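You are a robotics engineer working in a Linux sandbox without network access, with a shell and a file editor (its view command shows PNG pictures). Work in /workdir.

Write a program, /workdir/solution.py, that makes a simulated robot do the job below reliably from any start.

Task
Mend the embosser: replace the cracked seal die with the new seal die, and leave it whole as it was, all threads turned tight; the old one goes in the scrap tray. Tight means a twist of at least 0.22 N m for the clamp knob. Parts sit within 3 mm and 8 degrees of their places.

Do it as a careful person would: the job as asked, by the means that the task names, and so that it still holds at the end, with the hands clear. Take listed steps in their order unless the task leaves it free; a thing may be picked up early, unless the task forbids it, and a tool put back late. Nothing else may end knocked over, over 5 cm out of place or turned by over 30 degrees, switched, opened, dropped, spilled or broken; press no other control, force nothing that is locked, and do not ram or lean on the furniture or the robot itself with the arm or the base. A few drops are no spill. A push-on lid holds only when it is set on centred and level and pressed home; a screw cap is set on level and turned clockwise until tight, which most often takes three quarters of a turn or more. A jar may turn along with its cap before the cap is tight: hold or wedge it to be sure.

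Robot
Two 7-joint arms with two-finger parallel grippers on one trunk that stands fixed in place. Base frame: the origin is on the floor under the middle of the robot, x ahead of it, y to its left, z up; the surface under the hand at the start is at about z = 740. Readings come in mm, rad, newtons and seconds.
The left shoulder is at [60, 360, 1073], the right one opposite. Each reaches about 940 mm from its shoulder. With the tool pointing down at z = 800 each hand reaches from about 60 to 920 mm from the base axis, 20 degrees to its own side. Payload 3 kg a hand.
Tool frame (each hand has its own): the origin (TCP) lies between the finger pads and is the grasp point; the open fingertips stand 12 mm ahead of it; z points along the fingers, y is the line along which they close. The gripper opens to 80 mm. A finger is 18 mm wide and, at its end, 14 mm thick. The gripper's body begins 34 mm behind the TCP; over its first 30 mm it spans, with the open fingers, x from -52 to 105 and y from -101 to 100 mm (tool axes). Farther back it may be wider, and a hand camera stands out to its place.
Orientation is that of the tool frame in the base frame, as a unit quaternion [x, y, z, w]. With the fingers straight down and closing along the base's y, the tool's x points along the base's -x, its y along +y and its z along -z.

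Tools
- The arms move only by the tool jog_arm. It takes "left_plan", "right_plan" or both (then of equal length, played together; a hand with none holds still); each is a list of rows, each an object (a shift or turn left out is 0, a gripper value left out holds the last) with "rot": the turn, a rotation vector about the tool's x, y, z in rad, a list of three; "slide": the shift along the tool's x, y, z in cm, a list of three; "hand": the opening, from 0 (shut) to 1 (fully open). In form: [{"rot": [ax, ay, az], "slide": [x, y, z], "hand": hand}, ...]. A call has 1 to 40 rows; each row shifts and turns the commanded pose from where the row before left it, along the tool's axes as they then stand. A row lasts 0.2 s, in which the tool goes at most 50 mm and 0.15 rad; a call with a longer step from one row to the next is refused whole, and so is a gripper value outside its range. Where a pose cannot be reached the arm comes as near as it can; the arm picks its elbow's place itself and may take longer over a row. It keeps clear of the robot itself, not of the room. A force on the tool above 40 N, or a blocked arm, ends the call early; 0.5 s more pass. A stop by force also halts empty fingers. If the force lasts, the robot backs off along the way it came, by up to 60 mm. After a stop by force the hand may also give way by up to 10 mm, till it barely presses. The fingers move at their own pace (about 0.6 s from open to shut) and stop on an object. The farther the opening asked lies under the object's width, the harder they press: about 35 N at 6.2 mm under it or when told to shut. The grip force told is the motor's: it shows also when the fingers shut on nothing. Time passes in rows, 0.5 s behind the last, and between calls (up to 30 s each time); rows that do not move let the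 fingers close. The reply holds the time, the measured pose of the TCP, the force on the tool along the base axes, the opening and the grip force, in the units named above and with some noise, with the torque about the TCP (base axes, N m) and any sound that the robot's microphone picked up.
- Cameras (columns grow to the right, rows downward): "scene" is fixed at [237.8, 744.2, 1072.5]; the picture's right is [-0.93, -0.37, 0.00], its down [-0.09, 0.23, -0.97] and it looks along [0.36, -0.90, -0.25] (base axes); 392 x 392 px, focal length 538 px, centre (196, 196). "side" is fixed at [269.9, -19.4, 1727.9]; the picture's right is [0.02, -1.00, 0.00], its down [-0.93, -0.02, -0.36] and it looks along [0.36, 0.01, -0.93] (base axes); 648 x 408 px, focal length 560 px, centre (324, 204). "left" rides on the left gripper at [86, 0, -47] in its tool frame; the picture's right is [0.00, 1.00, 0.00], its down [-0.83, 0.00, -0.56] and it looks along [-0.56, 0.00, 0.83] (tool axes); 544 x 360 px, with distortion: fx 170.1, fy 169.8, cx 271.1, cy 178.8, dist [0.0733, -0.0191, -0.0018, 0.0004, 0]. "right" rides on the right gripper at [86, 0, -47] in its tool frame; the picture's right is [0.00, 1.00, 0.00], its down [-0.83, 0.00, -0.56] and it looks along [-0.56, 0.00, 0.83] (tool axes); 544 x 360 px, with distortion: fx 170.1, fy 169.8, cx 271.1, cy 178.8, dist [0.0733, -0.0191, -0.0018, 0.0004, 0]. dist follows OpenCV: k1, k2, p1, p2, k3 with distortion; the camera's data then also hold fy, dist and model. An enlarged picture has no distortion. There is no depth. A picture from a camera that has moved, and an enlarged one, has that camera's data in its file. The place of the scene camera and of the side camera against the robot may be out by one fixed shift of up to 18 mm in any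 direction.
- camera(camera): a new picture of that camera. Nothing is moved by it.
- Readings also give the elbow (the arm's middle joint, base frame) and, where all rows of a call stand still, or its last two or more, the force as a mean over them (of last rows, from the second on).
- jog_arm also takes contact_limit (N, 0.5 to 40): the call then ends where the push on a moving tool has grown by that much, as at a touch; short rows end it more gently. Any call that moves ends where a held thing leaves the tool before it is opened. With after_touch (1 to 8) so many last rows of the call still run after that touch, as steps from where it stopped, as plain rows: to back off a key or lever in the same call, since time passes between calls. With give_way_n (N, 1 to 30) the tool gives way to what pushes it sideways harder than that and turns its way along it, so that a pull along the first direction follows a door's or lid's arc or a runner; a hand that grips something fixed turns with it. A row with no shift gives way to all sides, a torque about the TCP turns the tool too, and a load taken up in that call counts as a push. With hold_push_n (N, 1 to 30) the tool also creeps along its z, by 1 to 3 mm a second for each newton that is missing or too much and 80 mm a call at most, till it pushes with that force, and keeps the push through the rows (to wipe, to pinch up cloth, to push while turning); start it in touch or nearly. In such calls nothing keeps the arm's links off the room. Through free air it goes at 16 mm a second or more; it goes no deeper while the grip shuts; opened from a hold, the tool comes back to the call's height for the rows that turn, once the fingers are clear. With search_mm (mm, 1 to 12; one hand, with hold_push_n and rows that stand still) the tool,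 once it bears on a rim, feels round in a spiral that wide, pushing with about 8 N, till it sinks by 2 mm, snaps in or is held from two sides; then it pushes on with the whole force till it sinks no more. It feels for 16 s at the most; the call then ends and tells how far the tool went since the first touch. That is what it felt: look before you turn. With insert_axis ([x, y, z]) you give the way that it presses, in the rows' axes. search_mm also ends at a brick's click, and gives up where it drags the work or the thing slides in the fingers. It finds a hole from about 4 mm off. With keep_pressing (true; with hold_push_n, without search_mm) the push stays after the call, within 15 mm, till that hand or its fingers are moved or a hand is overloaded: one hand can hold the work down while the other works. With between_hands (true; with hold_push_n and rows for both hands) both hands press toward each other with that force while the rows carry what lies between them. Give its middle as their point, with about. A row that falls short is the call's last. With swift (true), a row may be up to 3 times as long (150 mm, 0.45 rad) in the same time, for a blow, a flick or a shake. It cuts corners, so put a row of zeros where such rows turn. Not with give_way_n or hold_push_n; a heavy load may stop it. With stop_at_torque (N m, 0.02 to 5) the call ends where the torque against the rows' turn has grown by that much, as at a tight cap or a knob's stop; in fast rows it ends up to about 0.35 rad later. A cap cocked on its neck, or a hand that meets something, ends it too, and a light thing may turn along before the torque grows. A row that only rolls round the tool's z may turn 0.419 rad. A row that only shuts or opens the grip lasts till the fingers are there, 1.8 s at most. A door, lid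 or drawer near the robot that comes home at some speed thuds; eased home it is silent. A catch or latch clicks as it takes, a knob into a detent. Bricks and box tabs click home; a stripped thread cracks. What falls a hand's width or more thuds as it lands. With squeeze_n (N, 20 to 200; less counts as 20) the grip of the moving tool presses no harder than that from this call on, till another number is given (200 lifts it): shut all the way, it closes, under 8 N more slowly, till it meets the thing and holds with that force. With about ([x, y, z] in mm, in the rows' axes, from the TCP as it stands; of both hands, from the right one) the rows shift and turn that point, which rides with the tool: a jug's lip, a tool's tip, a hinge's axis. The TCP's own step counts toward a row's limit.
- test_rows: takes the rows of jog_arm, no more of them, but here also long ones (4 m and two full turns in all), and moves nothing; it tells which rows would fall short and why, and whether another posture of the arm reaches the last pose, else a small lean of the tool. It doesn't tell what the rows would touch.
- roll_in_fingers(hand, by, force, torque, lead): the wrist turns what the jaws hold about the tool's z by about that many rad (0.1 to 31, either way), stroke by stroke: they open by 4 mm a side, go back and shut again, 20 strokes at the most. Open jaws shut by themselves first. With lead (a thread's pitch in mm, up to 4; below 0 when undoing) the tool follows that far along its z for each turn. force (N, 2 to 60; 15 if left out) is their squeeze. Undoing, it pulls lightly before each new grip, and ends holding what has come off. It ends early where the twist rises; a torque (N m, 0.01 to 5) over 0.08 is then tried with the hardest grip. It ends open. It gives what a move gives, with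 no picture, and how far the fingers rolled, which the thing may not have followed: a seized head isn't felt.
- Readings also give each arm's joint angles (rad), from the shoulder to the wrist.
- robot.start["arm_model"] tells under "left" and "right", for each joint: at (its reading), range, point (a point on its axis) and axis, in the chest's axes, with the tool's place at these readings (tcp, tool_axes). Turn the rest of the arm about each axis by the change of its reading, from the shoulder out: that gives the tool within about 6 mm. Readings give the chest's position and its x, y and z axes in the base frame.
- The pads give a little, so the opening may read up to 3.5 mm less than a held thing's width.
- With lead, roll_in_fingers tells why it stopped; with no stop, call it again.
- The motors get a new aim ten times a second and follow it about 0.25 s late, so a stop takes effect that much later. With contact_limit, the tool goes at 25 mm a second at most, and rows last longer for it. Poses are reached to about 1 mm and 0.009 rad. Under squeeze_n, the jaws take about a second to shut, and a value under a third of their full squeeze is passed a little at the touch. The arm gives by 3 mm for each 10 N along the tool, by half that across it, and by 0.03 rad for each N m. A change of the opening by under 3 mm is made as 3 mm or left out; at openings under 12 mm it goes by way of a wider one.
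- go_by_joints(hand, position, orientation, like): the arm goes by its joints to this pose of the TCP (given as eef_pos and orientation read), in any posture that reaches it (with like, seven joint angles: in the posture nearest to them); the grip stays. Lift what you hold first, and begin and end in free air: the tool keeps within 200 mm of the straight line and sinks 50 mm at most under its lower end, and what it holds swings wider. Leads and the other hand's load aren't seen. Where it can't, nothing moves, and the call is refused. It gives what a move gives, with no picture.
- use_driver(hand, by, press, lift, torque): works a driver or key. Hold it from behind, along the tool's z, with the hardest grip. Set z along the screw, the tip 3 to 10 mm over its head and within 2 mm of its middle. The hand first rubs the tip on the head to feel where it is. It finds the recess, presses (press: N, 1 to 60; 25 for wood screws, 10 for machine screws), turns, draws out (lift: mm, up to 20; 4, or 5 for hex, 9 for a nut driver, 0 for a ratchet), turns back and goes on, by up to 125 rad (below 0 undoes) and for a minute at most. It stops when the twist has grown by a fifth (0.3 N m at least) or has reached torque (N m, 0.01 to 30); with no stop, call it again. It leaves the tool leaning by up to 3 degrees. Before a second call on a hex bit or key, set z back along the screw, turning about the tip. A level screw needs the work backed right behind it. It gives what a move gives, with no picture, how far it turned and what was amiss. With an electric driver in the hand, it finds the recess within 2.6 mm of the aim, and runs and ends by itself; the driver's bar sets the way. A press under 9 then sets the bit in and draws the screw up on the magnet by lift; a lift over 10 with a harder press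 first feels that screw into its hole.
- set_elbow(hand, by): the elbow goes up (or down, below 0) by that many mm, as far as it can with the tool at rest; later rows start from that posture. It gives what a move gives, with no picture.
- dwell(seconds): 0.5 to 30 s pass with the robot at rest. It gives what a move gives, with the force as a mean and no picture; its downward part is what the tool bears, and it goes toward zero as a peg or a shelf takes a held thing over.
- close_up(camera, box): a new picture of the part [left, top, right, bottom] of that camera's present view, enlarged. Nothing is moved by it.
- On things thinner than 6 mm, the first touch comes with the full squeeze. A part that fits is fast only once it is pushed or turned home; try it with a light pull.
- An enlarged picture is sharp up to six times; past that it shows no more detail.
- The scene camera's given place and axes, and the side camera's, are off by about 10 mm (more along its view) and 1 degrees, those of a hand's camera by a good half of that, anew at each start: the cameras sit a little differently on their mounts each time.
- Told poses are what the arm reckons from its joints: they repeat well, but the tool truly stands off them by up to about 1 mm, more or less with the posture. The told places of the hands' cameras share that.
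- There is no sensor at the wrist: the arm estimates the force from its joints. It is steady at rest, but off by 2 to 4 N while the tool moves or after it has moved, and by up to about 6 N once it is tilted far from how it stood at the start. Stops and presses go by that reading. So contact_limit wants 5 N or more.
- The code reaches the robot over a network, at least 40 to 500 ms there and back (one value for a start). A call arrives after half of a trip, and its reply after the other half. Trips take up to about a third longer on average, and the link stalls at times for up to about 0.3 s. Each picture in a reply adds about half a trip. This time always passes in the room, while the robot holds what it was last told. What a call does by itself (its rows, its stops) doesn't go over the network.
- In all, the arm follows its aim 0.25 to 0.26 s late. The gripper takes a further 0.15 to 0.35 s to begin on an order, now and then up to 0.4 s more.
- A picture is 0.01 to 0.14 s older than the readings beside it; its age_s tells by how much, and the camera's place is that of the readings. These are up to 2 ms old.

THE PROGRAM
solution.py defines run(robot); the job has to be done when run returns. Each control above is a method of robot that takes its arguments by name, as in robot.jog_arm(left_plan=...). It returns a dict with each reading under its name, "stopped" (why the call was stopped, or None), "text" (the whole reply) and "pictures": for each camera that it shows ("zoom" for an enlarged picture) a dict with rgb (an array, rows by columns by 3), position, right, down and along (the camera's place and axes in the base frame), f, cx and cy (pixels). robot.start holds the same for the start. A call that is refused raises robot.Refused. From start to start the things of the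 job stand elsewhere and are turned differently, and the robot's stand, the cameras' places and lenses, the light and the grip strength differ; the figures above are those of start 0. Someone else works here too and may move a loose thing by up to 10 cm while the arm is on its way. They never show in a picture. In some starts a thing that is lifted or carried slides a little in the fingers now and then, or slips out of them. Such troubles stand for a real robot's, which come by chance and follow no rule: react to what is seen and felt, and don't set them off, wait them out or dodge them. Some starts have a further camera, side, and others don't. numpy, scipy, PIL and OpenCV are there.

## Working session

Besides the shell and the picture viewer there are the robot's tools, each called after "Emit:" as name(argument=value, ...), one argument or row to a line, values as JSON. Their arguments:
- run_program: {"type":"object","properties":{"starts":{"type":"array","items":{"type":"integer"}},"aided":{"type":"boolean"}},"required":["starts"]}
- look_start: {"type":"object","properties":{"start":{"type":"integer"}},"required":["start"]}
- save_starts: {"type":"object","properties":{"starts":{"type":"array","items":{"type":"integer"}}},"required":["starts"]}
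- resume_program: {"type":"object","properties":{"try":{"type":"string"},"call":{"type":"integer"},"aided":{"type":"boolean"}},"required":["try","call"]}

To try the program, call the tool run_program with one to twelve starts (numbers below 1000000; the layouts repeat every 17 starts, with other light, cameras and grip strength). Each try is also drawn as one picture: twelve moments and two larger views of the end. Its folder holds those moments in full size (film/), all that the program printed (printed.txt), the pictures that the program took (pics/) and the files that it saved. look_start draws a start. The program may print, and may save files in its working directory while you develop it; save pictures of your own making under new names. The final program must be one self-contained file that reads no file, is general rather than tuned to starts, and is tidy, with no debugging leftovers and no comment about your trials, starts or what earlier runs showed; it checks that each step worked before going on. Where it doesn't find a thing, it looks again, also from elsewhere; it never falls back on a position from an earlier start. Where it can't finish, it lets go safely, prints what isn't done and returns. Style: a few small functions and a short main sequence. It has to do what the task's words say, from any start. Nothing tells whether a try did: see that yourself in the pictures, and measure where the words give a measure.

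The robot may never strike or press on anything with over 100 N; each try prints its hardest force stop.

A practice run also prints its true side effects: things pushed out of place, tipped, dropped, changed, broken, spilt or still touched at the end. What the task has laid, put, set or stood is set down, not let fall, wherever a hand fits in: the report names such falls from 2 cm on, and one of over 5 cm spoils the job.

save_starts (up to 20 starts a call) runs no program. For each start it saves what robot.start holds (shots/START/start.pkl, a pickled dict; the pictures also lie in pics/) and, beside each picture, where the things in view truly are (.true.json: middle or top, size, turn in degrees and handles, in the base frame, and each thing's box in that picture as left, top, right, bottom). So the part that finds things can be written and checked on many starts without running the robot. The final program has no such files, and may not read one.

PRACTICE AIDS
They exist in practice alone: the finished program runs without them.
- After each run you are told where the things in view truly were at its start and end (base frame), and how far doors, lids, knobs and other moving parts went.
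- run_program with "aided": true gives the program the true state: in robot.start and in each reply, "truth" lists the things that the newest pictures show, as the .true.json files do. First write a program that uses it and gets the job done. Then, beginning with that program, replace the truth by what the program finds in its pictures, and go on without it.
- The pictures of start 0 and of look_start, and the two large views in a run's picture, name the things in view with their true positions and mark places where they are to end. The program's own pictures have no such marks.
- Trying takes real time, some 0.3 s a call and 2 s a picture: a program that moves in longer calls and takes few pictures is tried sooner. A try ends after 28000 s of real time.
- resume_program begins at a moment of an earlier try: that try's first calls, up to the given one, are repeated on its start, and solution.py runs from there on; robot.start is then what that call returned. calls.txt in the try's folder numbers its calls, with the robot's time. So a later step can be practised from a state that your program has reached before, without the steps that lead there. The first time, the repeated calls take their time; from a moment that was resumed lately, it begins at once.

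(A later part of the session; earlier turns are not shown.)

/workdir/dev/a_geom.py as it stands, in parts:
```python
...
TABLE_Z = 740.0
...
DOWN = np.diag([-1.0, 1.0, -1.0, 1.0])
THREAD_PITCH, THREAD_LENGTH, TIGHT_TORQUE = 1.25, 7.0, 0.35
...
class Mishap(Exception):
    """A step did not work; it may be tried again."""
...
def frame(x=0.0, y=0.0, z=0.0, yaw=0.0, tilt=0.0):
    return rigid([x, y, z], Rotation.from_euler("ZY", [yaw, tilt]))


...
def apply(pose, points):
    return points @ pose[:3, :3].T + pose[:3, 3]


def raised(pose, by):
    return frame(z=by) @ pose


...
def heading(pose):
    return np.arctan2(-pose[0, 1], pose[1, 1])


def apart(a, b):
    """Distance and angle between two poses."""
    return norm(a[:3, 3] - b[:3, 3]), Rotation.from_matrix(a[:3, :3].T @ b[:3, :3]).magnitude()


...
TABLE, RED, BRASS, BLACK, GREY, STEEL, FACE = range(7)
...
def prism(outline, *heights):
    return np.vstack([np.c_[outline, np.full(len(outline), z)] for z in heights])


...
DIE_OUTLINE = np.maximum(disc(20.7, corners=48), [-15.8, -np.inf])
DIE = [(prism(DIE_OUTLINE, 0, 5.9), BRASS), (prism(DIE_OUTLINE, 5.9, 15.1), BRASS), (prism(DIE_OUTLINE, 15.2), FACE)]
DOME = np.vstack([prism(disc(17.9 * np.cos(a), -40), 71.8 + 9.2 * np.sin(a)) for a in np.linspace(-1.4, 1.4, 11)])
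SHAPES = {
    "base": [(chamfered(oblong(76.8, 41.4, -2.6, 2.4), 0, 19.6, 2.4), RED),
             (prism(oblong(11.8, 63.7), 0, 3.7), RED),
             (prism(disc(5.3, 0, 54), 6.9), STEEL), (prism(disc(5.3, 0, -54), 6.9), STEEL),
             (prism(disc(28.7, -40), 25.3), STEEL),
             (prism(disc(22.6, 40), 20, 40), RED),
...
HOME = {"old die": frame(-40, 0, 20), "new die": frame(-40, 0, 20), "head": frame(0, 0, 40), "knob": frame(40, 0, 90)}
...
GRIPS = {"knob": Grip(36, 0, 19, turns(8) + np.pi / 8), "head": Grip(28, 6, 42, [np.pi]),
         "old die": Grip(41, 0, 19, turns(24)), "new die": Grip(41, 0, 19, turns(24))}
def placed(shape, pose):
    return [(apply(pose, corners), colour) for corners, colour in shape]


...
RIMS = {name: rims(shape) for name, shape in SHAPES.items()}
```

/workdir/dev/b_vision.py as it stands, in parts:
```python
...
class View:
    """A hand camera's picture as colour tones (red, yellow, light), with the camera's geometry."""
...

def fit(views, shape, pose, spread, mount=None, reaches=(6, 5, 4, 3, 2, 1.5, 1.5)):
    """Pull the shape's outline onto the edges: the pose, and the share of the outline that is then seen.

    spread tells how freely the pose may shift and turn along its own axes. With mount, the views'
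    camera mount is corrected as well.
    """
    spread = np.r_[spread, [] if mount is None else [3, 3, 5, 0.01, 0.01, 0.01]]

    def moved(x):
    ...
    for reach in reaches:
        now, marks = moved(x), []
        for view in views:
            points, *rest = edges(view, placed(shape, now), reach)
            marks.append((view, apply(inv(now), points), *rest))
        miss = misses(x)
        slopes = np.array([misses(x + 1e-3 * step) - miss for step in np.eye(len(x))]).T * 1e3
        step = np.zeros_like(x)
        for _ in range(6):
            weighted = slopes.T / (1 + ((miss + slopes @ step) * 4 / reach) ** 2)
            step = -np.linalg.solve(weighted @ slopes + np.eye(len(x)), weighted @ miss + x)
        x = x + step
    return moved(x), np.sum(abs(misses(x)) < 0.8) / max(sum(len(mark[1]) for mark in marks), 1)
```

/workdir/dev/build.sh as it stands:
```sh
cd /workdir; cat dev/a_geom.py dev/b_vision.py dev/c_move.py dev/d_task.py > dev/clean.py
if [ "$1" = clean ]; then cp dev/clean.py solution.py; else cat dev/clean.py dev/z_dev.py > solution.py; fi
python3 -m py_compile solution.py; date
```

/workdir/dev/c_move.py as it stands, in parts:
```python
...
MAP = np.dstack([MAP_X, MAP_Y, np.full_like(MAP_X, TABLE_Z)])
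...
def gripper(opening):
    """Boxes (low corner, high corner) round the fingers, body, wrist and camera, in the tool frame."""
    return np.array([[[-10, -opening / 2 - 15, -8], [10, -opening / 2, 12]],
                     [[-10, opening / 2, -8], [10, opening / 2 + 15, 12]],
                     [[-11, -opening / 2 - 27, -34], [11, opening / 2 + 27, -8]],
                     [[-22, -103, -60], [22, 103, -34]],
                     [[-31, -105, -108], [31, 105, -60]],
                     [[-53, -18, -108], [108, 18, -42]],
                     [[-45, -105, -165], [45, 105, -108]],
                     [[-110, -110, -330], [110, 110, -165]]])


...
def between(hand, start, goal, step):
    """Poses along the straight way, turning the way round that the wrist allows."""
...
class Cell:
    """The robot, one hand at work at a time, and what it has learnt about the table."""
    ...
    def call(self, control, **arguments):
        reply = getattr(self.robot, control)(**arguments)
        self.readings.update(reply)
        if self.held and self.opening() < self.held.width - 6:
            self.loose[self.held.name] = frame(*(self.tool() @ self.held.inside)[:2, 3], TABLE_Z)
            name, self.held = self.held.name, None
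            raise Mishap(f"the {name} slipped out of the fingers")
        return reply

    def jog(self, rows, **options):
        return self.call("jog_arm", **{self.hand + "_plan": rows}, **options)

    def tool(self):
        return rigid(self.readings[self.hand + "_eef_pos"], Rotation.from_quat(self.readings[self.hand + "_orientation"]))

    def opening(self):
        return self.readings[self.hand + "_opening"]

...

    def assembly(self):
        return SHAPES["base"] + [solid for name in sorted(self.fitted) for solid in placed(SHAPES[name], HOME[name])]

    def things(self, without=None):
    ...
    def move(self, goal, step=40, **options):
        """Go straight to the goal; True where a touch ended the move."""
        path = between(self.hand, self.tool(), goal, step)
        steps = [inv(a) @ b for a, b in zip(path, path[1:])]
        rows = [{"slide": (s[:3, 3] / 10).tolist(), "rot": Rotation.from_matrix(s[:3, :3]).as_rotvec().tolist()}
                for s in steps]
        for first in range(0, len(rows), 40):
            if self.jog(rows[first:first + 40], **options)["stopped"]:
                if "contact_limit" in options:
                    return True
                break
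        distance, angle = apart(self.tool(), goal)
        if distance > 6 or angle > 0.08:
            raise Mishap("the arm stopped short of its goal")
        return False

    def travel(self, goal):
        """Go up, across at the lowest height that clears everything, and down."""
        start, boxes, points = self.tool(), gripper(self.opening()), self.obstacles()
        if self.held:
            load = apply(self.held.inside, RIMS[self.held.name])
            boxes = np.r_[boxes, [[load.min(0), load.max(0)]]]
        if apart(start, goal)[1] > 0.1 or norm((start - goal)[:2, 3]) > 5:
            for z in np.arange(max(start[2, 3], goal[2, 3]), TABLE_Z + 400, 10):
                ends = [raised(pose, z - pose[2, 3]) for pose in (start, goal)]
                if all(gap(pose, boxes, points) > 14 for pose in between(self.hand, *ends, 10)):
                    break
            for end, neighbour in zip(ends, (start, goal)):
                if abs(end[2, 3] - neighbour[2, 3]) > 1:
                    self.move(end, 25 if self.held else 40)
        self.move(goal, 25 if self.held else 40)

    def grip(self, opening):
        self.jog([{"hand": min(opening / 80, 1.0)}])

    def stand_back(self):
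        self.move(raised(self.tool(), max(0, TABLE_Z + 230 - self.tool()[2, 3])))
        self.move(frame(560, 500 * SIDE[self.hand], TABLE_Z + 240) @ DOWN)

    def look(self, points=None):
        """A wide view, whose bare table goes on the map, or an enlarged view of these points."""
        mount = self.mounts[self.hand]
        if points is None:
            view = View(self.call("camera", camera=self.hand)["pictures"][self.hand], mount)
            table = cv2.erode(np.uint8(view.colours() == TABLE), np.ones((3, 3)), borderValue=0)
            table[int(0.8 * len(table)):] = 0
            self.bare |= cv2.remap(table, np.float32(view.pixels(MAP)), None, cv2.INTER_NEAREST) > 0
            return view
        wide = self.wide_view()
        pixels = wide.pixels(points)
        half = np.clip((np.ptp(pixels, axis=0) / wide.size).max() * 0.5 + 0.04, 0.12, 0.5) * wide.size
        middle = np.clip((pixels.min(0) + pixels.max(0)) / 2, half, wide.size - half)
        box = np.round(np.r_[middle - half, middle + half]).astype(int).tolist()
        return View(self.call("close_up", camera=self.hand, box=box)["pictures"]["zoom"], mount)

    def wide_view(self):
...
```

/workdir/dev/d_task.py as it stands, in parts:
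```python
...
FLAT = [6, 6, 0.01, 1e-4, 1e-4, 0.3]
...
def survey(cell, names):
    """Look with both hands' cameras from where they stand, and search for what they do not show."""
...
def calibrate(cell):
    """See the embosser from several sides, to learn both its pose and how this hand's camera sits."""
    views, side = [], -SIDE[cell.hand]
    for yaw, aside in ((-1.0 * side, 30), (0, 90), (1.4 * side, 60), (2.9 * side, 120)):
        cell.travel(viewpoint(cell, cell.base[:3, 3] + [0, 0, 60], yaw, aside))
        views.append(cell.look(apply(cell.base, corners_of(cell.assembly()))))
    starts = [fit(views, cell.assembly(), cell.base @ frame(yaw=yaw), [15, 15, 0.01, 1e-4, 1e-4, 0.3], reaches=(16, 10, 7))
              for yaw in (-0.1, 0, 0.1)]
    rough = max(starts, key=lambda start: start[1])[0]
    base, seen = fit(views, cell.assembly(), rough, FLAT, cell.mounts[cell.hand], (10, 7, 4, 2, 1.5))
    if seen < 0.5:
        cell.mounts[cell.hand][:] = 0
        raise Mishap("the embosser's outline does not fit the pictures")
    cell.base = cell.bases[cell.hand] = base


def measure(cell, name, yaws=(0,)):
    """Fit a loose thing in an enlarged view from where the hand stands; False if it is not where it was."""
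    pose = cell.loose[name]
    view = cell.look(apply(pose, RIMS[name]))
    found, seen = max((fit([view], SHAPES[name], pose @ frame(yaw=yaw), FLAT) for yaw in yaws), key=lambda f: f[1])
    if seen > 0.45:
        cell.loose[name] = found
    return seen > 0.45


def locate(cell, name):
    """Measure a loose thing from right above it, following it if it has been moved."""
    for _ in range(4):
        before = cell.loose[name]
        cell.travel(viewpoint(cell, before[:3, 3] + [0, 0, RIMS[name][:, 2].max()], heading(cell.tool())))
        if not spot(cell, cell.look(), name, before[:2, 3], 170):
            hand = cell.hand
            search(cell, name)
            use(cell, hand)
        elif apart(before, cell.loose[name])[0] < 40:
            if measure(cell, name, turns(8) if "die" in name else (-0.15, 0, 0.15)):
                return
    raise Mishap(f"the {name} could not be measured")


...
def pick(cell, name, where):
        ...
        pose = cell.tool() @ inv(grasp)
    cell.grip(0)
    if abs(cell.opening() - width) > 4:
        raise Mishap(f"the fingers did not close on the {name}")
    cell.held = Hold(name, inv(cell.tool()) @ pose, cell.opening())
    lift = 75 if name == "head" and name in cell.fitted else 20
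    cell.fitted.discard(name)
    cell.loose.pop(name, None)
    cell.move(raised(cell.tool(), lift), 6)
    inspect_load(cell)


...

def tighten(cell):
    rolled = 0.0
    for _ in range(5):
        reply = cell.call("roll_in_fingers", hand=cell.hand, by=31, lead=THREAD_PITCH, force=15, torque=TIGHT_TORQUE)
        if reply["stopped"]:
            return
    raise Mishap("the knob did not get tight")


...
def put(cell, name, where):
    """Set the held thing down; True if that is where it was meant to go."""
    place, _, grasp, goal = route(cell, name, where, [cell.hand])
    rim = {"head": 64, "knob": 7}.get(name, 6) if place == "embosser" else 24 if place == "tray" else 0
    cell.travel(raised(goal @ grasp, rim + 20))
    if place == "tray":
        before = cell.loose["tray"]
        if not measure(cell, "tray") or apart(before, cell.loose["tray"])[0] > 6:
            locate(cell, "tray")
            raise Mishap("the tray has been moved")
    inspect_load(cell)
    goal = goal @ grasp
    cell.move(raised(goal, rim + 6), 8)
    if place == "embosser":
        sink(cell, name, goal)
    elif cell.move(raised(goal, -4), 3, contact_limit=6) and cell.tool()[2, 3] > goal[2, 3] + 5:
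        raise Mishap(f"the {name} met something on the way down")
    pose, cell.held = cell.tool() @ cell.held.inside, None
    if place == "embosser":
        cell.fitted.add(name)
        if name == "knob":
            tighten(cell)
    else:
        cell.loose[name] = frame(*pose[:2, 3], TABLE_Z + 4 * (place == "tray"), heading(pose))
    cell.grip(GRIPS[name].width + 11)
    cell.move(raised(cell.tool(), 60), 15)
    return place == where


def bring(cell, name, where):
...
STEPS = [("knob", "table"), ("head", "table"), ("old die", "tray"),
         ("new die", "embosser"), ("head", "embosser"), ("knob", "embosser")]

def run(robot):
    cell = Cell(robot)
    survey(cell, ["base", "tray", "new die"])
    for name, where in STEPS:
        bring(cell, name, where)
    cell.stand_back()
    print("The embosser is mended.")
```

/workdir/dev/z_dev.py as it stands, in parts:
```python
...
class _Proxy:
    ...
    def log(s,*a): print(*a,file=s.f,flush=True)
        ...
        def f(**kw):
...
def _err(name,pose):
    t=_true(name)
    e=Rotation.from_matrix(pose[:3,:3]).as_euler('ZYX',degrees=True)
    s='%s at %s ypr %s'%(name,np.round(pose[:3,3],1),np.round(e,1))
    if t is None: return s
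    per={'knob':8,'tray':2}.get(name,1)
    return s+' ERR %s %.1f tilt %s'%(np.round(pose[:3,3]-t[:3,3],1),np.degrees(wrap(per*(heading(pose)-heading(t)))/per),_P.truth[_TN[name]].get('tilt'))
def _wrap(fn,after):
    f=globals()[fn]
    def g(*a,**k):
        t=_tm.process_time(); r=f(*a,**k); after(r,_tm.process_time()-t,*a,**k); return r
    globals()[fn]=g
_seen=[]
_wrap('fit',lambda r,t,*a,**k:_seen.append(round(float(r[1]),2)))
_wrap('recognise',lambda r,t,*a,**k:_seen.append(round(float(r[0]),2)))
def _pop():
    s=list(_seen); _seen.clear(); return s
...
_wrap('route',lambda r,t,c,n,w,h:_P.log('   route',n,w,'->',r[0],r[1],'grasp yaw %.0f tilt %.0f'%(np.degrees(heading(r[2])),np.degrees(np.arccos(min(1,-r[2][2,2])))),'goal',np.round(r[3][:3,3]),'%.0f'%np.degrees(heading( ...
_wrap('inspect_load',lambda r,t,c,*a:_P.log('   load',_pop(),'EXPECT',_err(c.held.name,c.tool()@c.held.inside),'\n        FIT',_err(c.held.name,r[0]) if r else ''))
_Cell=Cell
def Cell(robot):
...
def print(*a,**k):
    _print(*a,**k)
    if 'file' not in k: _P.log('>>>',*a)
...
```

```bash
cd /workdir && python3 - <<'E'
def sub(p,*pairs):
    s=open(p).read()
    for a,b in pairs:
        assert s.count(a)==1,(p,a,s.count(a)); s=s.replace(a,b)
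    open(p,'w').write(s)
sub('dev/a_geom.py',('0, 5.9), BRASS), (prism(DIE_OUTLINE, 5.9,','0, 5.2), BRASS), (prism(DIE_OUTLINE, 5.2,'))
sub('dev/c_move.py',
('''                     [[-11, -opening / 2 - 27, -34], [11, opening / 2 + 27, -8]],
''','''                     [[-11, -opening / 2 - 27, -34], [11, -opening / 2, -8]],
                     [[-11, opening / 2, -34], [11, opening / 2 + 27, -8]],
'''),
('''        reply = getattr(self.robot, control)(**arguments)
''','''        try:
            reply = getattr(self.robot, control)(**arguments)
        except self.robot.Refused as refusal:
            raise Mishap(f"the robot refused a call: {refusal}") from refusal
'''),
('''    def assembly(self):
        return SHAPES["base"] + [solid for name in sorted(self.fitted) for solid in placed(SHAPES[name], HOME[name])]
''','''    def assembly(self, without=None):
        return SHAPES["base"] + [solid for name in sorted(self.fitted - {without}) for solid in placed(SHAPES[name], HOME[name])]
'''),
('''        path = between(self.hand, self.tool(), goal, step)
        steps = [inv(a) @ b for a, b in zip(path, path[1:])]
        rows = [{"slide": (s[:3, 3] / 10).tolist(), "rot": Rotation.from_matrix(s[:3, :3]).as_rotvec().tolist()}
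                for s in steps]
        for first in range(0, len(rows), 40):
            if self.jog(rows[first:first + 40], **options)["stopped"]:
                if "contact_limit" in options:
                    return True
                break
        distance, angle = apart(self.tool(), goal)
        if distance > 6 or angle > 0.08:
            raise Mishap("the arm stopped short of its goal")
        return False
''','''        for _ in range(2):
            path = between(self.hand, self.tool(), goal, step)
            steps = [inv(a) @ b for a, b in zip(path, path[1:])]
            rows = [{"slide": (s[:3, 3] / 10).tolist(), "rot": Rotation.from_matrix(s[:3, :3]).as_rotvec().tolist()}
                    for s in steps]
            for first in range(0, len(rows), 40):
                if "force" in (self.jog(rows[first:first + 40], **options)["stopped"] or ""):
                    if "contact_limit" in options:
                        return True
                    raise Mishap("the arm met something on its way")
            distance, angle = apart(self.tool(), goal)
            if distance < 6 and angle < 0.08:
                return False
            self.call("set_elbow", hand=self.hand, by=300)
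        raise Mishap("the arm stopped short of its goal")
'''),
('''            for z in np.arange(max(start[2, 3], goal[2, 3]), TABLE_Z + 400, 10):
                ends = [raised(pose, z - pose[2, 3]) for pose in (start, goal)]
''','''            for z in np.arange(TABLE_Z + 70, TABLE_Z + 400, 10):
                ends = [raised(pose, max(0, z - pose[2, 3])) for pose in (start, goal)]
'''),
('''        return View(self.call("close_up", camera=self.hand, box=box)["pictures"]["zoom"], mount)
''','''        fingers = [(np.array(list(product(*part.T))), BLACK) for part in gripper(self.opening())[:4]]
        return View(self.call("close_up", camera=self.hand, box=box)["pictures"]["zoom"], mount, placed(fingers, self.tool()))
'''))
sub('dev/d_task.py',
('''reaches=(16, 10, 7))''','''reaches=(16, 10, 7))'''),
('''(10, 7, 4, 2, 1.5))''','''(10, 7, 4, 2, 1.5, 1.5))'''),
('''    view = cell.look(apply(pose, RIMS[name]))
    found, seen = max((fit([view], SHAPES[name], pose @ frame(yaw=yaw), FLAT) for yaw in yaws), key=lambda f: f[1])
''','''    view = cell.look(apply(pose, RIMS[name]))
    if cell.held:
        view.screen += placed(SHAPES[cell.held.name], cell.tool() @ cell.held.inside)
    found, seen = best_fit([view], SHAPES[name], [pose @ frame(yaw=yaw) for yaw in yaws], FLAT)
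'''),
('''    starts = [fit(views, cell.assembly(), cell.base @ frame(yaw=yaw), [15, 15, 0.01, 1e-4, 1e-4, 0.3], reaches=(16, 10, 7))
              for yaw in (-0.1, 0, 0.1)]
    rough = max(starts, key=lambda start: start[1])[0]
''','''    rough, _ = best_fit(views, cell.assembly(), [cell.base @ frame(yaw=yaw) for yaw in (-0.1, 0, 0.1)],
                        [15, 15, 0.01, 1e-4, 1e-4, 0.3], (16, 10, 7))
'''),
('''    view = cell.look(apply(pose, RIMS[name]))
    found, seen = fit([view], SHAPES[name], pose, [2, 0.3, 2, 0.005, 0.05, 0.05], reaches=(6, 4, 3, 2, 1.5, 1.5))
    return found, seen
''','''    guesses = [pose @ frame(z=z, yaw=yaw) for z, yaw in product((0, -3.5, 3.5), (0, -0.15, 0.15) if "die" in name else (0,))]
    found, seen = best_fit([cell.look(apply(pose, RIMS[name]))], SHAPES[name], guesses,
                           [2, 2, 2, 0.01, 0.03 if name == "head" else 0.01, 0.1])
    if seen > 0.5:
        cell.held = cell.held._replace(inside=inv(cell.tool()) @ found)


def seated(cell, name):
    """Look whether a part of the embosser sits in its place."""
    pose = cell.pose(name)
    view = cell.look(apply(pose, RIMS[name]))
    view.screen += placed(cell.assembly(without=name), cell.base)
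    guesses = [pose @ frame(z=z, yaw=yaw) for z, yaw in product((0, 5), (0, -0.26, 0.26) if name == "knob" else (0,))]
    found, seen = best_fit([view], SHAPES[name], guesses, [2, 2, 2, 0.02, 0.02, 0.1])
    distance, angle = apart(pose, found)
    return seen > 0.45 and distance < 3 and (name == "knob" or angle < 0.14)


def in_tray(cell, name):
    """Look whether the thing lies in the tray."""
    for thing in (name, "tray"):
        if not measure(cell, thing):
            locate(cell, thing)
    return (abs((inv(cell.loose["tray"]) @ cell.loose[name])[:2, 3]) < RIMS["tray"][:, :2].max(0) - 10).all()
'''),
('''    cell.move(raised(cell.tool(), lift), 6)
    inspect_load(cell)
''','''    cell.move(raised(cell.tool(), lift), 6)
'''),
('''    for _ in range(6):
        reply = cell.call("roll_in_fingers", hand=cell.hand, by=-31, lead=-THREAD_PITCH, force=30)
''','''    for force in (30, 30, 30, 30, 45, 60, 60):
        reply = cell.call("roll_in_fingers", hand=cell.hand, by=-31, lead=-THREAD_PITCH, force=force)
'''),
('''def tighten(cell):
    rolled = 0.0
    for _ in range(5):
        reply = cell.call("roll_in_fingers", hand=cell.hand, by=31, lead=THREAD_PITCH, force=15, torque=TIGHT_TORQUE)
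        if reply["stopped"]:
            return
''','''def tighten(cell, knob):
    """Centre the open fingers on the knob and turn it till the wrist feels the torque."""
    cell.move(frame(*knob[:3, 3] + [0, 0, GRIPS["knob"].z], heading(cell.tool())) @ DOWN, 3)
    for _ in range(4):
        reply = cell.call("roll_in_fingers", hand=cell.hand, by=31, lead=THREAD_PITCH, force=15, torque=TIGHT_TORQUE)
        if "rose to the torque" in (reply["stopped"] or ""):
            return
'''),
('''    for _ in range(5):
        cell.move(raised(cell.tool(), goal[2, 3] - 2.5 - cell.tool()[2, 3]), 3, contact_limit=5)
        if cell.tool()[2, 3] < goal[2, 3] + 2:
''','''    for _ in range(4):
        cell.move(raised(cell.tool(), goal[2, 3] - 3 - cell.tool()[2, 3]), 3, contact_limit=5)
        if cell.tool()[2, 3] < goal[2, 3] + 2.5:
'''),
('''    goal = goal @ grasp
    cell.move(raised(goal, rim + 6), 8)
''','''    goal = goal @ inv(cell.held.inside)
    cell.move(raised(goal, rim + 6), 8)
'''),
('''        raise Mishap(f"the {name} met something on the way down")
    pose, cell.held = cell.tool() @ cell.held.inside, None
    if place == "embosser":
        cell.fitted.add(name)
        if name == "knob":
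            tighten(cell)
    else:
        cell.loose[name] = frame(*pose[:2, 3], TABLE_Z + 4 * (place == "tray"), heading(pose))
    cell.grip(GRIPS[name].width + 11)
    cell.move(raised(cell.tool(), 60), 15)
    return place == where
''','''        cell.bare &= norm(MAP[..., :2] - goal[:2, 3], axis=2) > 25
        raise Mishap(f"the {name} met something on the way down")
    pose, cell.held = cell.tool() @ cell.held.inside, None
    if place == "embosser":
        cell.fitted.add(name)
    else:
        cell.loose[name] = frame(*pose[:2, 3], TABLE_Z + 4 * (place == "tray"), heading(pose))
    cell.grip(GRIPS[name].width + 11)
    if place == "embosser" and name == "knob":
        tighten(cell, pose)
    cell.move(raised(cell.tool(), 60), 15)
    if not {"embosser": seated, "tray": in_tray, "table": measure}[place](cell, name):
        raise Mishap(f"the {name} is not where it was put")
    return place == where
'''))
s=open('dev/b_vision.py').read()
s=s.replace("def fit(views, shape, pose, spread, mount=None, reaches=(6, 5, 4, 3, 2, 1.5, 1.5)):","def fit(views, shape, pose, spread, mount, reaches):")
s+='''

def best_fit(views, shape, guesses, spread, reaches=(6, 5, 4, 3, 2, 1.5, 1.2)):
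    return max((fit(views, shape, guess, spread, None, reaches) for guess in guesses), key=lambda found: found[1])
'''
open('dev/b_vision.py','w').write(s)
s=open('dev/d_task.py').read()
a=s.index('def run(robot):')
s=s[:a]+'''def withdraw(cell):
    """Set down what is still held and take the hand clear."""
    try:
        if cell.held:
            put(cell, cell.held.name, "table")
        cell.stand_back()
    except (Mishap, Failure) as trouble:
        print("The hand is not clear:", trouble)


def run(robot):
    cell, steps = Cell(robot), list(STEPS)
    try:
        survey(cell, ["base", "tray", "new die"])
        while steps:
            bring(cell, *steps[0])
            steps.pop(0)
        print("The embosser is mended.")
    except (Mishap, Failure) as trouble:
        print(f"Stopped: {trouble}. Not done:", ", ".join(f"{name} to the {where}" for name, where in steps))
    withdraw(cell)
'''
open('dev/d_task.py','w').write(s)
s=open('dev/z_dev.py').read()
s=s.replace("_wrap('fit',lambda r,t,*a,**k:_seen.append(round(float(r[1]),2)))","_last=[None]\n_wrap('fit',lambda r,t,*a,**k:_seen.append(round(float(r[1]),2)))\n_wrap('best_fit',lambda r,t,*a,**k:_last.__setitem__(0,r[0]))")
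a=s.index("_wrap('inspect_load'"); b=s.index("_Cell=Cell")
s=s[:a]+'''_il=inspect_load
def inspect_load(c):
    e=c.tool()@c.held.inside; _il(c); _P.log('   load',_pop(),'EXPECT',_err(c.held.name,e),'\\n        FIT',_err(c.held.name,_last[0]))
_wrap('seated',lambda r,t,c,n:_P.log('   seated',r,_pop(),_err(n,_last[0]),'off',np.round(apart(c.pose(n),_last[0]),2)))
'''+s[b:]
open('dev/z_dev.py','w').write(s)
E
grep -h -o "stopped.*\|hand out of reach[^;]*\|the force on the tool[^;]*" runs/020_start*/log.txt | sort | uniq -c | sort -rn | head; grep -h "roll" runs/020_start1/log.txt | cut -c1-420; bash dev/build.sh
```

```text
     86 the force on the tool changed by as much as was asked 
     11 hand out of reach, approached as far as the arm can: row 1 (row 1: the arm is stretched
      6 stopped short of its goal
      1 hand out of reach, approached as far as the arm can: row 8 (row 8: the arm is stretched
19 roll t95 r  {'by': -31, 'lead': -1.25, 'force': 30} [719.8, -49.9, 851.9] yaw -116 F [0.8, 0.3, -0.3] Mz 0.14 op 54.0 0.1 q -0.1 1.0 0.7 -3.5  ['fingers rolled: -16.406', 'strokes: 6']
20 roll t158 r  {'by': -31, 'lead': -1.25, 'force': 30} [720.0, -50.1, 854.7] yaw -126 F [-0.1, 1.7, -0.7] Mz 0.07 op 54.0 0.0 q -0.1 1.0 0.7 -3.3  ['fingers rolled: -12.392', 'strokes: 5']
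21 roll t206 r  {'by': -31, 'lead': -1.25, 'force': 30} [719.9, -49.9, 862.1] yaw -125 F [1.8, 0.4, -0.9] Mz 0.01 op 35.0 28.0 q -0.1 0.9 0.7 -3.3 it has come off its thread and is still held ['fingers rolled: -9.425', 'strokes: 4']
149 roll t472 r  {'by': 31, 'lead': 1.25, 'force': 15, 'torque': 0.35} [719.8, -49.8, 853.3] yaw -88 F [0.1, 0.5, 0.7] Mz 0.15 op 54.0 0.1 q 0.6 0.8 -0.2 1.9  ['fingers rolled: 17.628', 'strokes: 7']
150 roll t538 r  {'by': 31, 'lead': 1.25, 'force': 15, 'torque': 0.35} [719.9, -50.2, 849.8] yaw -90 F [-0.3, 0.4, 0.1] Mz 0.19 op 54.0 0.0 q 0.6 0.8 -0.2 1.9  ['fingers rolled: 15.708', 'strokes: 6']
151 roll t578 r  {'by': 31, 'lead': 1.25, 'force': 15, 'torque': 0.35} [720.3, -49.6, 848.8] yaw 56 F [0.4, 0.9, -0.6] Mz 0.08 op 53.2 0.1 q 0.3 0.8 0.2 -0.4 the twist at the wrist rose to the torque asked for ['fingers rolled: 4.346', 'strokes: 4']
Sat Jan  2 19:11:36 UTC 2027
```

```bash
cd /workdir && grep -n "def withdraw\|def seated\|def best_fit\|set_elbow" dev/*.py | grep -v clean && bash dev/build.sh && cd dev && python3 t_plan.py 0 2 2>&1 | tail -15
```

```text
dev/b_vision.py:171:def best_fit(views, shape, guesses, spread, reaches=(6, 5, 4, 3, 2, 1.5, 1.2)):
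dev/c_move.py:129:            self.call("set_elbow", hand=self.hand, by=300)
dev/d_task.py:125:def seated(cell, name):
dev/d_task.py:326:def withdraw(cell):
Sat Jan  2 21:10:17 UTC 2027
Traceback (most recent call last):
  File "/workdir/dev/t_plan.py", line 8, in <module>
    class R: start=pickle.load(open(f'shots/{st}/start.pkl','rb'))
  File "/workdir/dev/t_plan.py", line 8, in R
    class R: start=pickle.load(open(f'shots/{st}/start.pkl','rb'))
                               ~~~~^^^^^^^^^^^^^^^^^^^^^^^^^^^^^^
FileNotFoundError: [Errno 2] No such file or directory: 'shots/0/start.pkl'
```

Emit:
run_program(
  starts=[2,3,5,11,12,13,14,15,16],
  aided=true,
)

```text
start 2: the program ran to its end; ended at 553 s after 147 calls; force stops 0; side effects: none; picture: runs/021_start2/film.png
truly, at the start (base frame, mm): seal die middle [666.0, 124.0, 748.0], turned 116.0 degrees; embosser head middle [730.0, 0.0, 806.0], turned -90.0 degrees; clamp knob middle [770.0, 0.0, 842.0], turned -90.0 degrees; cracked seal die middle [692.0, 0.0, 768.0], turned -90.0 degrees; scrap tray top [725.0, 280.0, 744.0], turned -90.0 degrees; scrap tray middle [725.0, 280.0, 754.0], turned -90.0 degrees; embosser plunger middle [690.0, 0.0, 815.0], slid to -0.0 (shut 0.0, open 4.0)
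truly, at the end (base frame, mm): seal die middle [693.0, 0.0, 768.0], turned -92.0 degrees; embosser head middle [730.0, 0.0, 806.0], turned -90.0 degrees; clamp knob middle [770.0, 0.0, 842.0], turned 78.0 degrees; cracked seal die middle [728.0, 281.0, 752.0], turned -59.0 degrees; scrap tray top [725.0, 280.0, 744.0], turned -90.0 degrees; scrap tray middle [725.0, 280.0, 754.0], turned -90.0 degrees
truly, parts that move: embosser plunger slides from 0 (shut) to 4 (open) mm: -0 at the start, -0 to -0 on the way, -0 at the end
The embosser is mended.

start 3: the program ran to its end; ended at 563 s after 146 calls; force stops 0; side effects: none; picture: runs/021_start3/film.png
truly, at the start (base frame, mm): seal die middle [613.0, 100.0, 748.0], turned -98.0 degrees; embosser head middle [680.0, 0.0, 806.0], turned -90.0 degrees; clamp knob middle [720.0, 0.0, 842.0], turned -90.0 degrees; cracked seal die middle [642.0, 0.0, 768.0], turned -90.0 degrees; scrap tray top [675.0, 280.0, 744.0], turned -90.0 degrees; embosser plunger middle [640.0, 0.0, 815.0], slid to -0.0 (shut 0.0, open 4.0); scrap tray middle [675.0, 280.0, 754.0], turned -90.0 degrees
truly, at the end (base frame, mm): seal die middle [642.0, 1.0, 768.0], turned -88.0 degrees; embosser head middle [680.0, 0.0, 806.0], turned -91.0 degrees; clamp knob middle [720.0, 0.0, 842.0], turned 79.0 degrees; cracked seal die middle [678.0, 281.0, 752.0], turned -60.0 degrees; scrap tray top [675.0, 280.0, 744.0], turned -90.0 degrees; scrap tray middle [675.0, 280.0, 754.0], turned -90.0 degrees
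truly, parts that move: embosser plunger slides from 0 (shut) to 4 (open) mm: -0 at the start, -0 to -0 on the way, -0 at the end
The embosser is mended.

start 5: the program ran to its end; ended at 578 s after 149 calls; force stops 0; side effects: none; picture: runs/021_start5/film.png
truly, at the start (base frame, mm): seal die middle [669.0, 90.0, 748.0], turned -71.0 degrees; embosser head middle [680.0, -50.0, 806.0], turned -90.0 degrees; clamp knob middle [720.0, -50.0, 842.0], turned -90.0 degrees; cracked seal die middle [642.0, -50.0, 768.0], turned -90.0 degrees; scrap tray top [675.0, 230.0, 744.0], turned -90.0 degrees; embosser plunger middle [640.0, -50.0, 815.0], slid to -0.0 (shut 0.0, open 4.0); scrap tray middle [675.0, 230.0, 754.0], turned -90.0 degrees
truly, at the end (base frame, mm): seal die middle [642.0, -50.0, 768.0], turned -92.0 degrees; embosser head middle [680.0, -50.0, 806.0], turned -91.0 degrees; clamp knob middle [720.0, -50.0, 842.0], turned 78.0 degrees; cracked seal die middle [678.0, 231.0, 752.0], turned -59.0 degrees; scrap tray top [675.0, 230.0, 744.0], turned -90.0 degrees; scrap tray middle [675.0, 230.0, 754.0], turned -90.0 degrees
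truly, parts that move: embosser plunger slides from 0 (shut) to 4 (open) mm: -0 at the start, -0 to -0 on the way, -0 at the end
The embosser is mended.

start 11: the program ran to its end; ended at 610 s after 294 calls; force stops 0; side effects: none; picture: runs/021_start11/film.png
truly, at the start (base frame, mm): seal die middle [751.0, 44.0, 748.0], turned -135.0 degrees; embosser head middle [730.0, -100.0, 806.0], turned -90.0 degrees; clamp knob middle [770.0, -100.0, 842.0], turned -90.0 degrees; cracked seal die middle [692.0, -100.0, 768.0], turned -90.0 degrees; scrap tray top [725.0, 180.0, 744.0], turned -90.0 degrees; embosser plunger middle [690.0, -100.0, 815.0], slid to -0.0 (shut 0.0, open 4.0); scrap tray middle [725.0, 180.0, 754.0], turned -90.0 degrees
truly, at the end (base frame, mm): seal die middle [751.0, 44.0, 748.0], turned -135.0 degrees; embosser head middle [521.0, -227.0, 760.0], turned -34.0 degrees; clamp knob middle [588.0, 20.0, 752.0], turned 90.0 degrees; cracked seal die middle [693.0, -100.0, 768.0], turned -90.0 degrees; scrap tray top [725.0, 180.0, 744.0], turned -90.0 degrees; embosser plunger middle [543.0, -193.0, 760.0], slid to -0.0 (shut 0.0, open 4.0); scrap tray middle [725.0, 180.0, 754.0], turned -90.0 degrees
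truly, parts that move: embosser plunger slides from 0 (shut) to 4 (open) mm: -0 at the start, -0 to -0 on the way, -0 at the end
Trying again: the head slipped out of the fingers
Trying again: the head could not be measured
Trying again: the head could not be measured
Trying again: the arm stopped short of its goal
Trying again: the arm stopped short of its goal
Trying again: the arm stopped short of its goal
Stopped: the head could not be brought to the table. Not done: head to the table, old die to the tray, new die to the embosser, head to the embosser, knob to the embosser

start 12: the program ran to its end; ended at 557 s after 137 calls; force stops 0; side effects: none; picture: runs/021_start12/film.png
truly, at the start (base frame, mm): seal die middle [440.0, -73.0, 748.0], turned -60.0 degrees; embosser head middle [580.0, -150.0, 806.0], turned -90.0 degrees; clamp knob middle [620.0, -150.0, 842.0], turned -90.0 degrees; cracked seal die middle [542.0, -150.0, 768.0], turned -90.0 degrees; scrap tray top [575.0, 130.0, 744.0], turned -90.0 degrees; embosser plunger middle [540.0, -150.0, 815.0], slid to -0.0 (shut 0.0, open 4.0); scrap tray middle [575.0, 130.0, 754.0], turned -90.0 degrees; leaflet middle [889.0, -42.0, 873.0], turned -69.0 degrees
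truly, at the end (base frame, mm): seal die middle [543.0, -150.0, 768.0], turned -90.0 degrees; embosser head middle [580.0, -150.0, 806.0], turned -90.0 degrees; clamp knob middle [620.0, -150.0, 842.0], turned 11.0 degrees; cracked seal die middle [573.0, 132.0, 752.0], turned 61.0 degrees; scrap tray top [575.0, 130.0, 744.0], turned -90.0 degrees; embosser plunger middle [540.0, -150.0, 815.0], slid to -0.0 (shut 0.0, open 4.0); scrap tray middle [575.0, 130.0, 754.0], turned -90.0 degrees
truly, parts that move: embosser plunger slides from 0 (shut) to 4 (open) mm: -0 at the start, -0 to -0 on the way, -0 at the end
Trying again: the head has been moved
The embosser is mended.

start 13: the program ran to its end; ended at 574 s after 144 calls; force stops 0; side effects: none; picture: runs/021_start13/film.png
truly, at the start (base frame, mm): seal die middle [722.0, -228.0, 748.0], turned 6.0 degrees; embosser head middle [680.0, -50.0, 806.0], turned -90.0 degrees; clamp knob middle [720.0, -50.0, 842.0], turned -90.0 degrees; cracked seal die middle [642.0, -50.0, 768.0], turned -90.0 degrees; scrap tray top [675.0, 230.0, 744.0], turned -90.0 degrees; embosser plunger middle [640.0, -50.0, 815.0], slid to -0.0 (shut 0.0, open 4.0); scrap tray middle [675.0, 230.0, 754.0], turned -90.0 degrees
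truly, at the end (base frame, mm): seal die middle [643.0, -50.0, 768.0], turned -92.0 degrees; embosser head middle [680.0, -50.0, 806.0], turned -90.0 degrees; clamp knob middle [720.0, -50.0, 842.0], turned -56.0 degrees; cracked seal die middle [672.0, 228.0, 752.0], turned 118.0 degrees; scrap tray top [675.0, 230.0, 744.0], turned -90.0 degrees; scrap tray middle [675.0, 230.0, 754.0], turned -90.0 degrees
truly, parts that move: embosser plunger slides from 0 (shut) to 4 (open) mm: -0 at the start, -0 to -0 on the way, -0 at the end
The embosser is mended.

start 14: the program ran to its end; ended at 954 s after 167 calls; force stops 0; side effects: none; picture: runs/021_start14/film.png
truly, at the start (base frame, mm): seal die middle [517.0, -133.0, 748.0], turned 104.0 degrees; embosser head middle [630.0, 0.0, 806.0], turned -90.0 degrees; clamp knob middle [670.0, 0.0, 842.0], turned -90.0 degrees; cracked seal die middle [592.0, 0.0, 768.0], turned -90.0 degrees; scrap tray top [625.0, 280.0, 744.0], turned -90.0 degrees; scrap tray middle [625.0, 280.0, 754.0], turned -90.0 degrees; embosser plunger middle [590.0, 0.0, 815.0], slid to -0.0 (shut 0.0, open 4.0); leaflet middle [859.0, 22.0, 873.0], turned -81.0 degrees
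truly, at the end (base frame, mm): seal die middle [593.0, 0.0, 768.0], turned -90.0 degrees; embosser head middle [630.0, 0.0, 806.0], turned -90.0 degrees; clamp knob middle [670.0, 0.0, 842.0], turned -101.0 degrees; cracked seal die middle [623.0, 279.0, 752.0], turned 120.0 degrees; scrap tray top [625.0, 280.0, 744.0], turned -90.0 degrees; scrap tray middle [625.0, 280.0, 754.0], turned -90.0 degrees
truly, parts that move: embosser plunger slides from 0 (shut) to 4 (open) mm: -0 at the start, -0 to -0 on the way, -0 at the end
Trying again: the knob is not where it was put
The embosser is mended.

start 15: the program ran to its end; ended at 433 s after 126 calls; force stops 0; side effects: none; picture: runs/021_start15/film.png
truly, at the start (base frame, mm): seal die middle [729.0, -302.0, 748.0], turned -66.0 degrees; embosser head middle [630.0, -50.0, 806.0], turned -90.0 degrees; clamp knob middle [670.0, -50.0, 842.0], turned -90.0 degrees; cracked seal die middle [592.0, -50.0, 768.0], turned -90.0 degrees; scrap tray top [625.0, 230.0, 744.0], turned -90.0 degrees; scrap tray middle [625.0, 230.0, 754.0], turned -90.0 degrees; embosser plunger middle [590.0, -50.0, 815.0], slid to -0.0 (shut 0.0, open 4.0)
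truly, at the end (base frame, mm): seal die middle [592.0, -51.0, 768.0], turned -90.0 degrees; embosser head middle [617.0, -127.0, 766.0], turned -103.0 degrees; clamp knob middle [531.0, 80.0, 752.0], turned 90.0 degrees; cracked seal die middle [628.0, 228.0, 752.0], turned -120.0 degrees; scrap tray top [625.0, 230.0, 744.0], turned -90.0 degrees; scrap tray middle [625.0, 230.0, 754.0], turned -90.0 degrees; embosser plunger middle [578.0, -118.0, 775.0], slid to -0.0 (shut 0.0, open 4.0)
truly, parts that move: embosser plunger slides from 0 (shut) to 4 (open) mm: -0 at the start, -0 to -0 on the way, -0 at the end
Trying again: the head slipped out of the fingers
Trying again: the head cannot be reached
Trying again: the head cannot be reached
Trying again: the head cannot be reached
Trying again: the head cannot be reached
Trying again: the head cannot be reached
Stopped: the head could not be brought to the embosser. Not done: head to the embosser, knob to the embosser

start 16: the program ran to its end; ended at 623 s after 170 calls; force stops 0; side effects: none; picture: runs/021_start16/film.png
truly, at the start (base frame, mm): seal die middle [546.0, -77.0, 748.0], turned 130.0 degrees; embosser head middle [630.0, 50.0, 806.0], turned -90.0 degrees; clamp knob middle [670.0, 50.0, 842.0], turned -90.0 degrees; cracked seal die middle [592.0, 50.0, 768.0], turned -90.0 degrees; scrap tray top [625.0, 330.0, 744.0], turned -90.0 degrees; embosser plunger middle [590.0, 50.0, 815.0], slid to -0.0 (shut 0.0, open 4.0); scrap tray middle [625.0, 330.0, 754.0], turned -90.0 degrees
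truly, at the end (base frame, mm): seal die middle [593.0, 50.0, 768.0], turned -91.0 degrees; embosser head middle [630.0, 50.0, 806.0], turned -90.0 degrees; clamp knob middle [670.0, 50.0, 842.0], turned 120.0 degrees; scrap tray top [625.0, 330.0, 744.0], turned -90.0 degrees; scrap tray middle [625.0, 330.0, 754.0], turned -90.0 degrees
truly, parts that move: embosser plunger slides from 0 (shut) to 4 (open) mm: -0 at the start, -0 to -0 on the way, -0 at the end
Trying again: the head slipped out of the fingers
Trying again: the knob has been moved
The embosser is mended.
```

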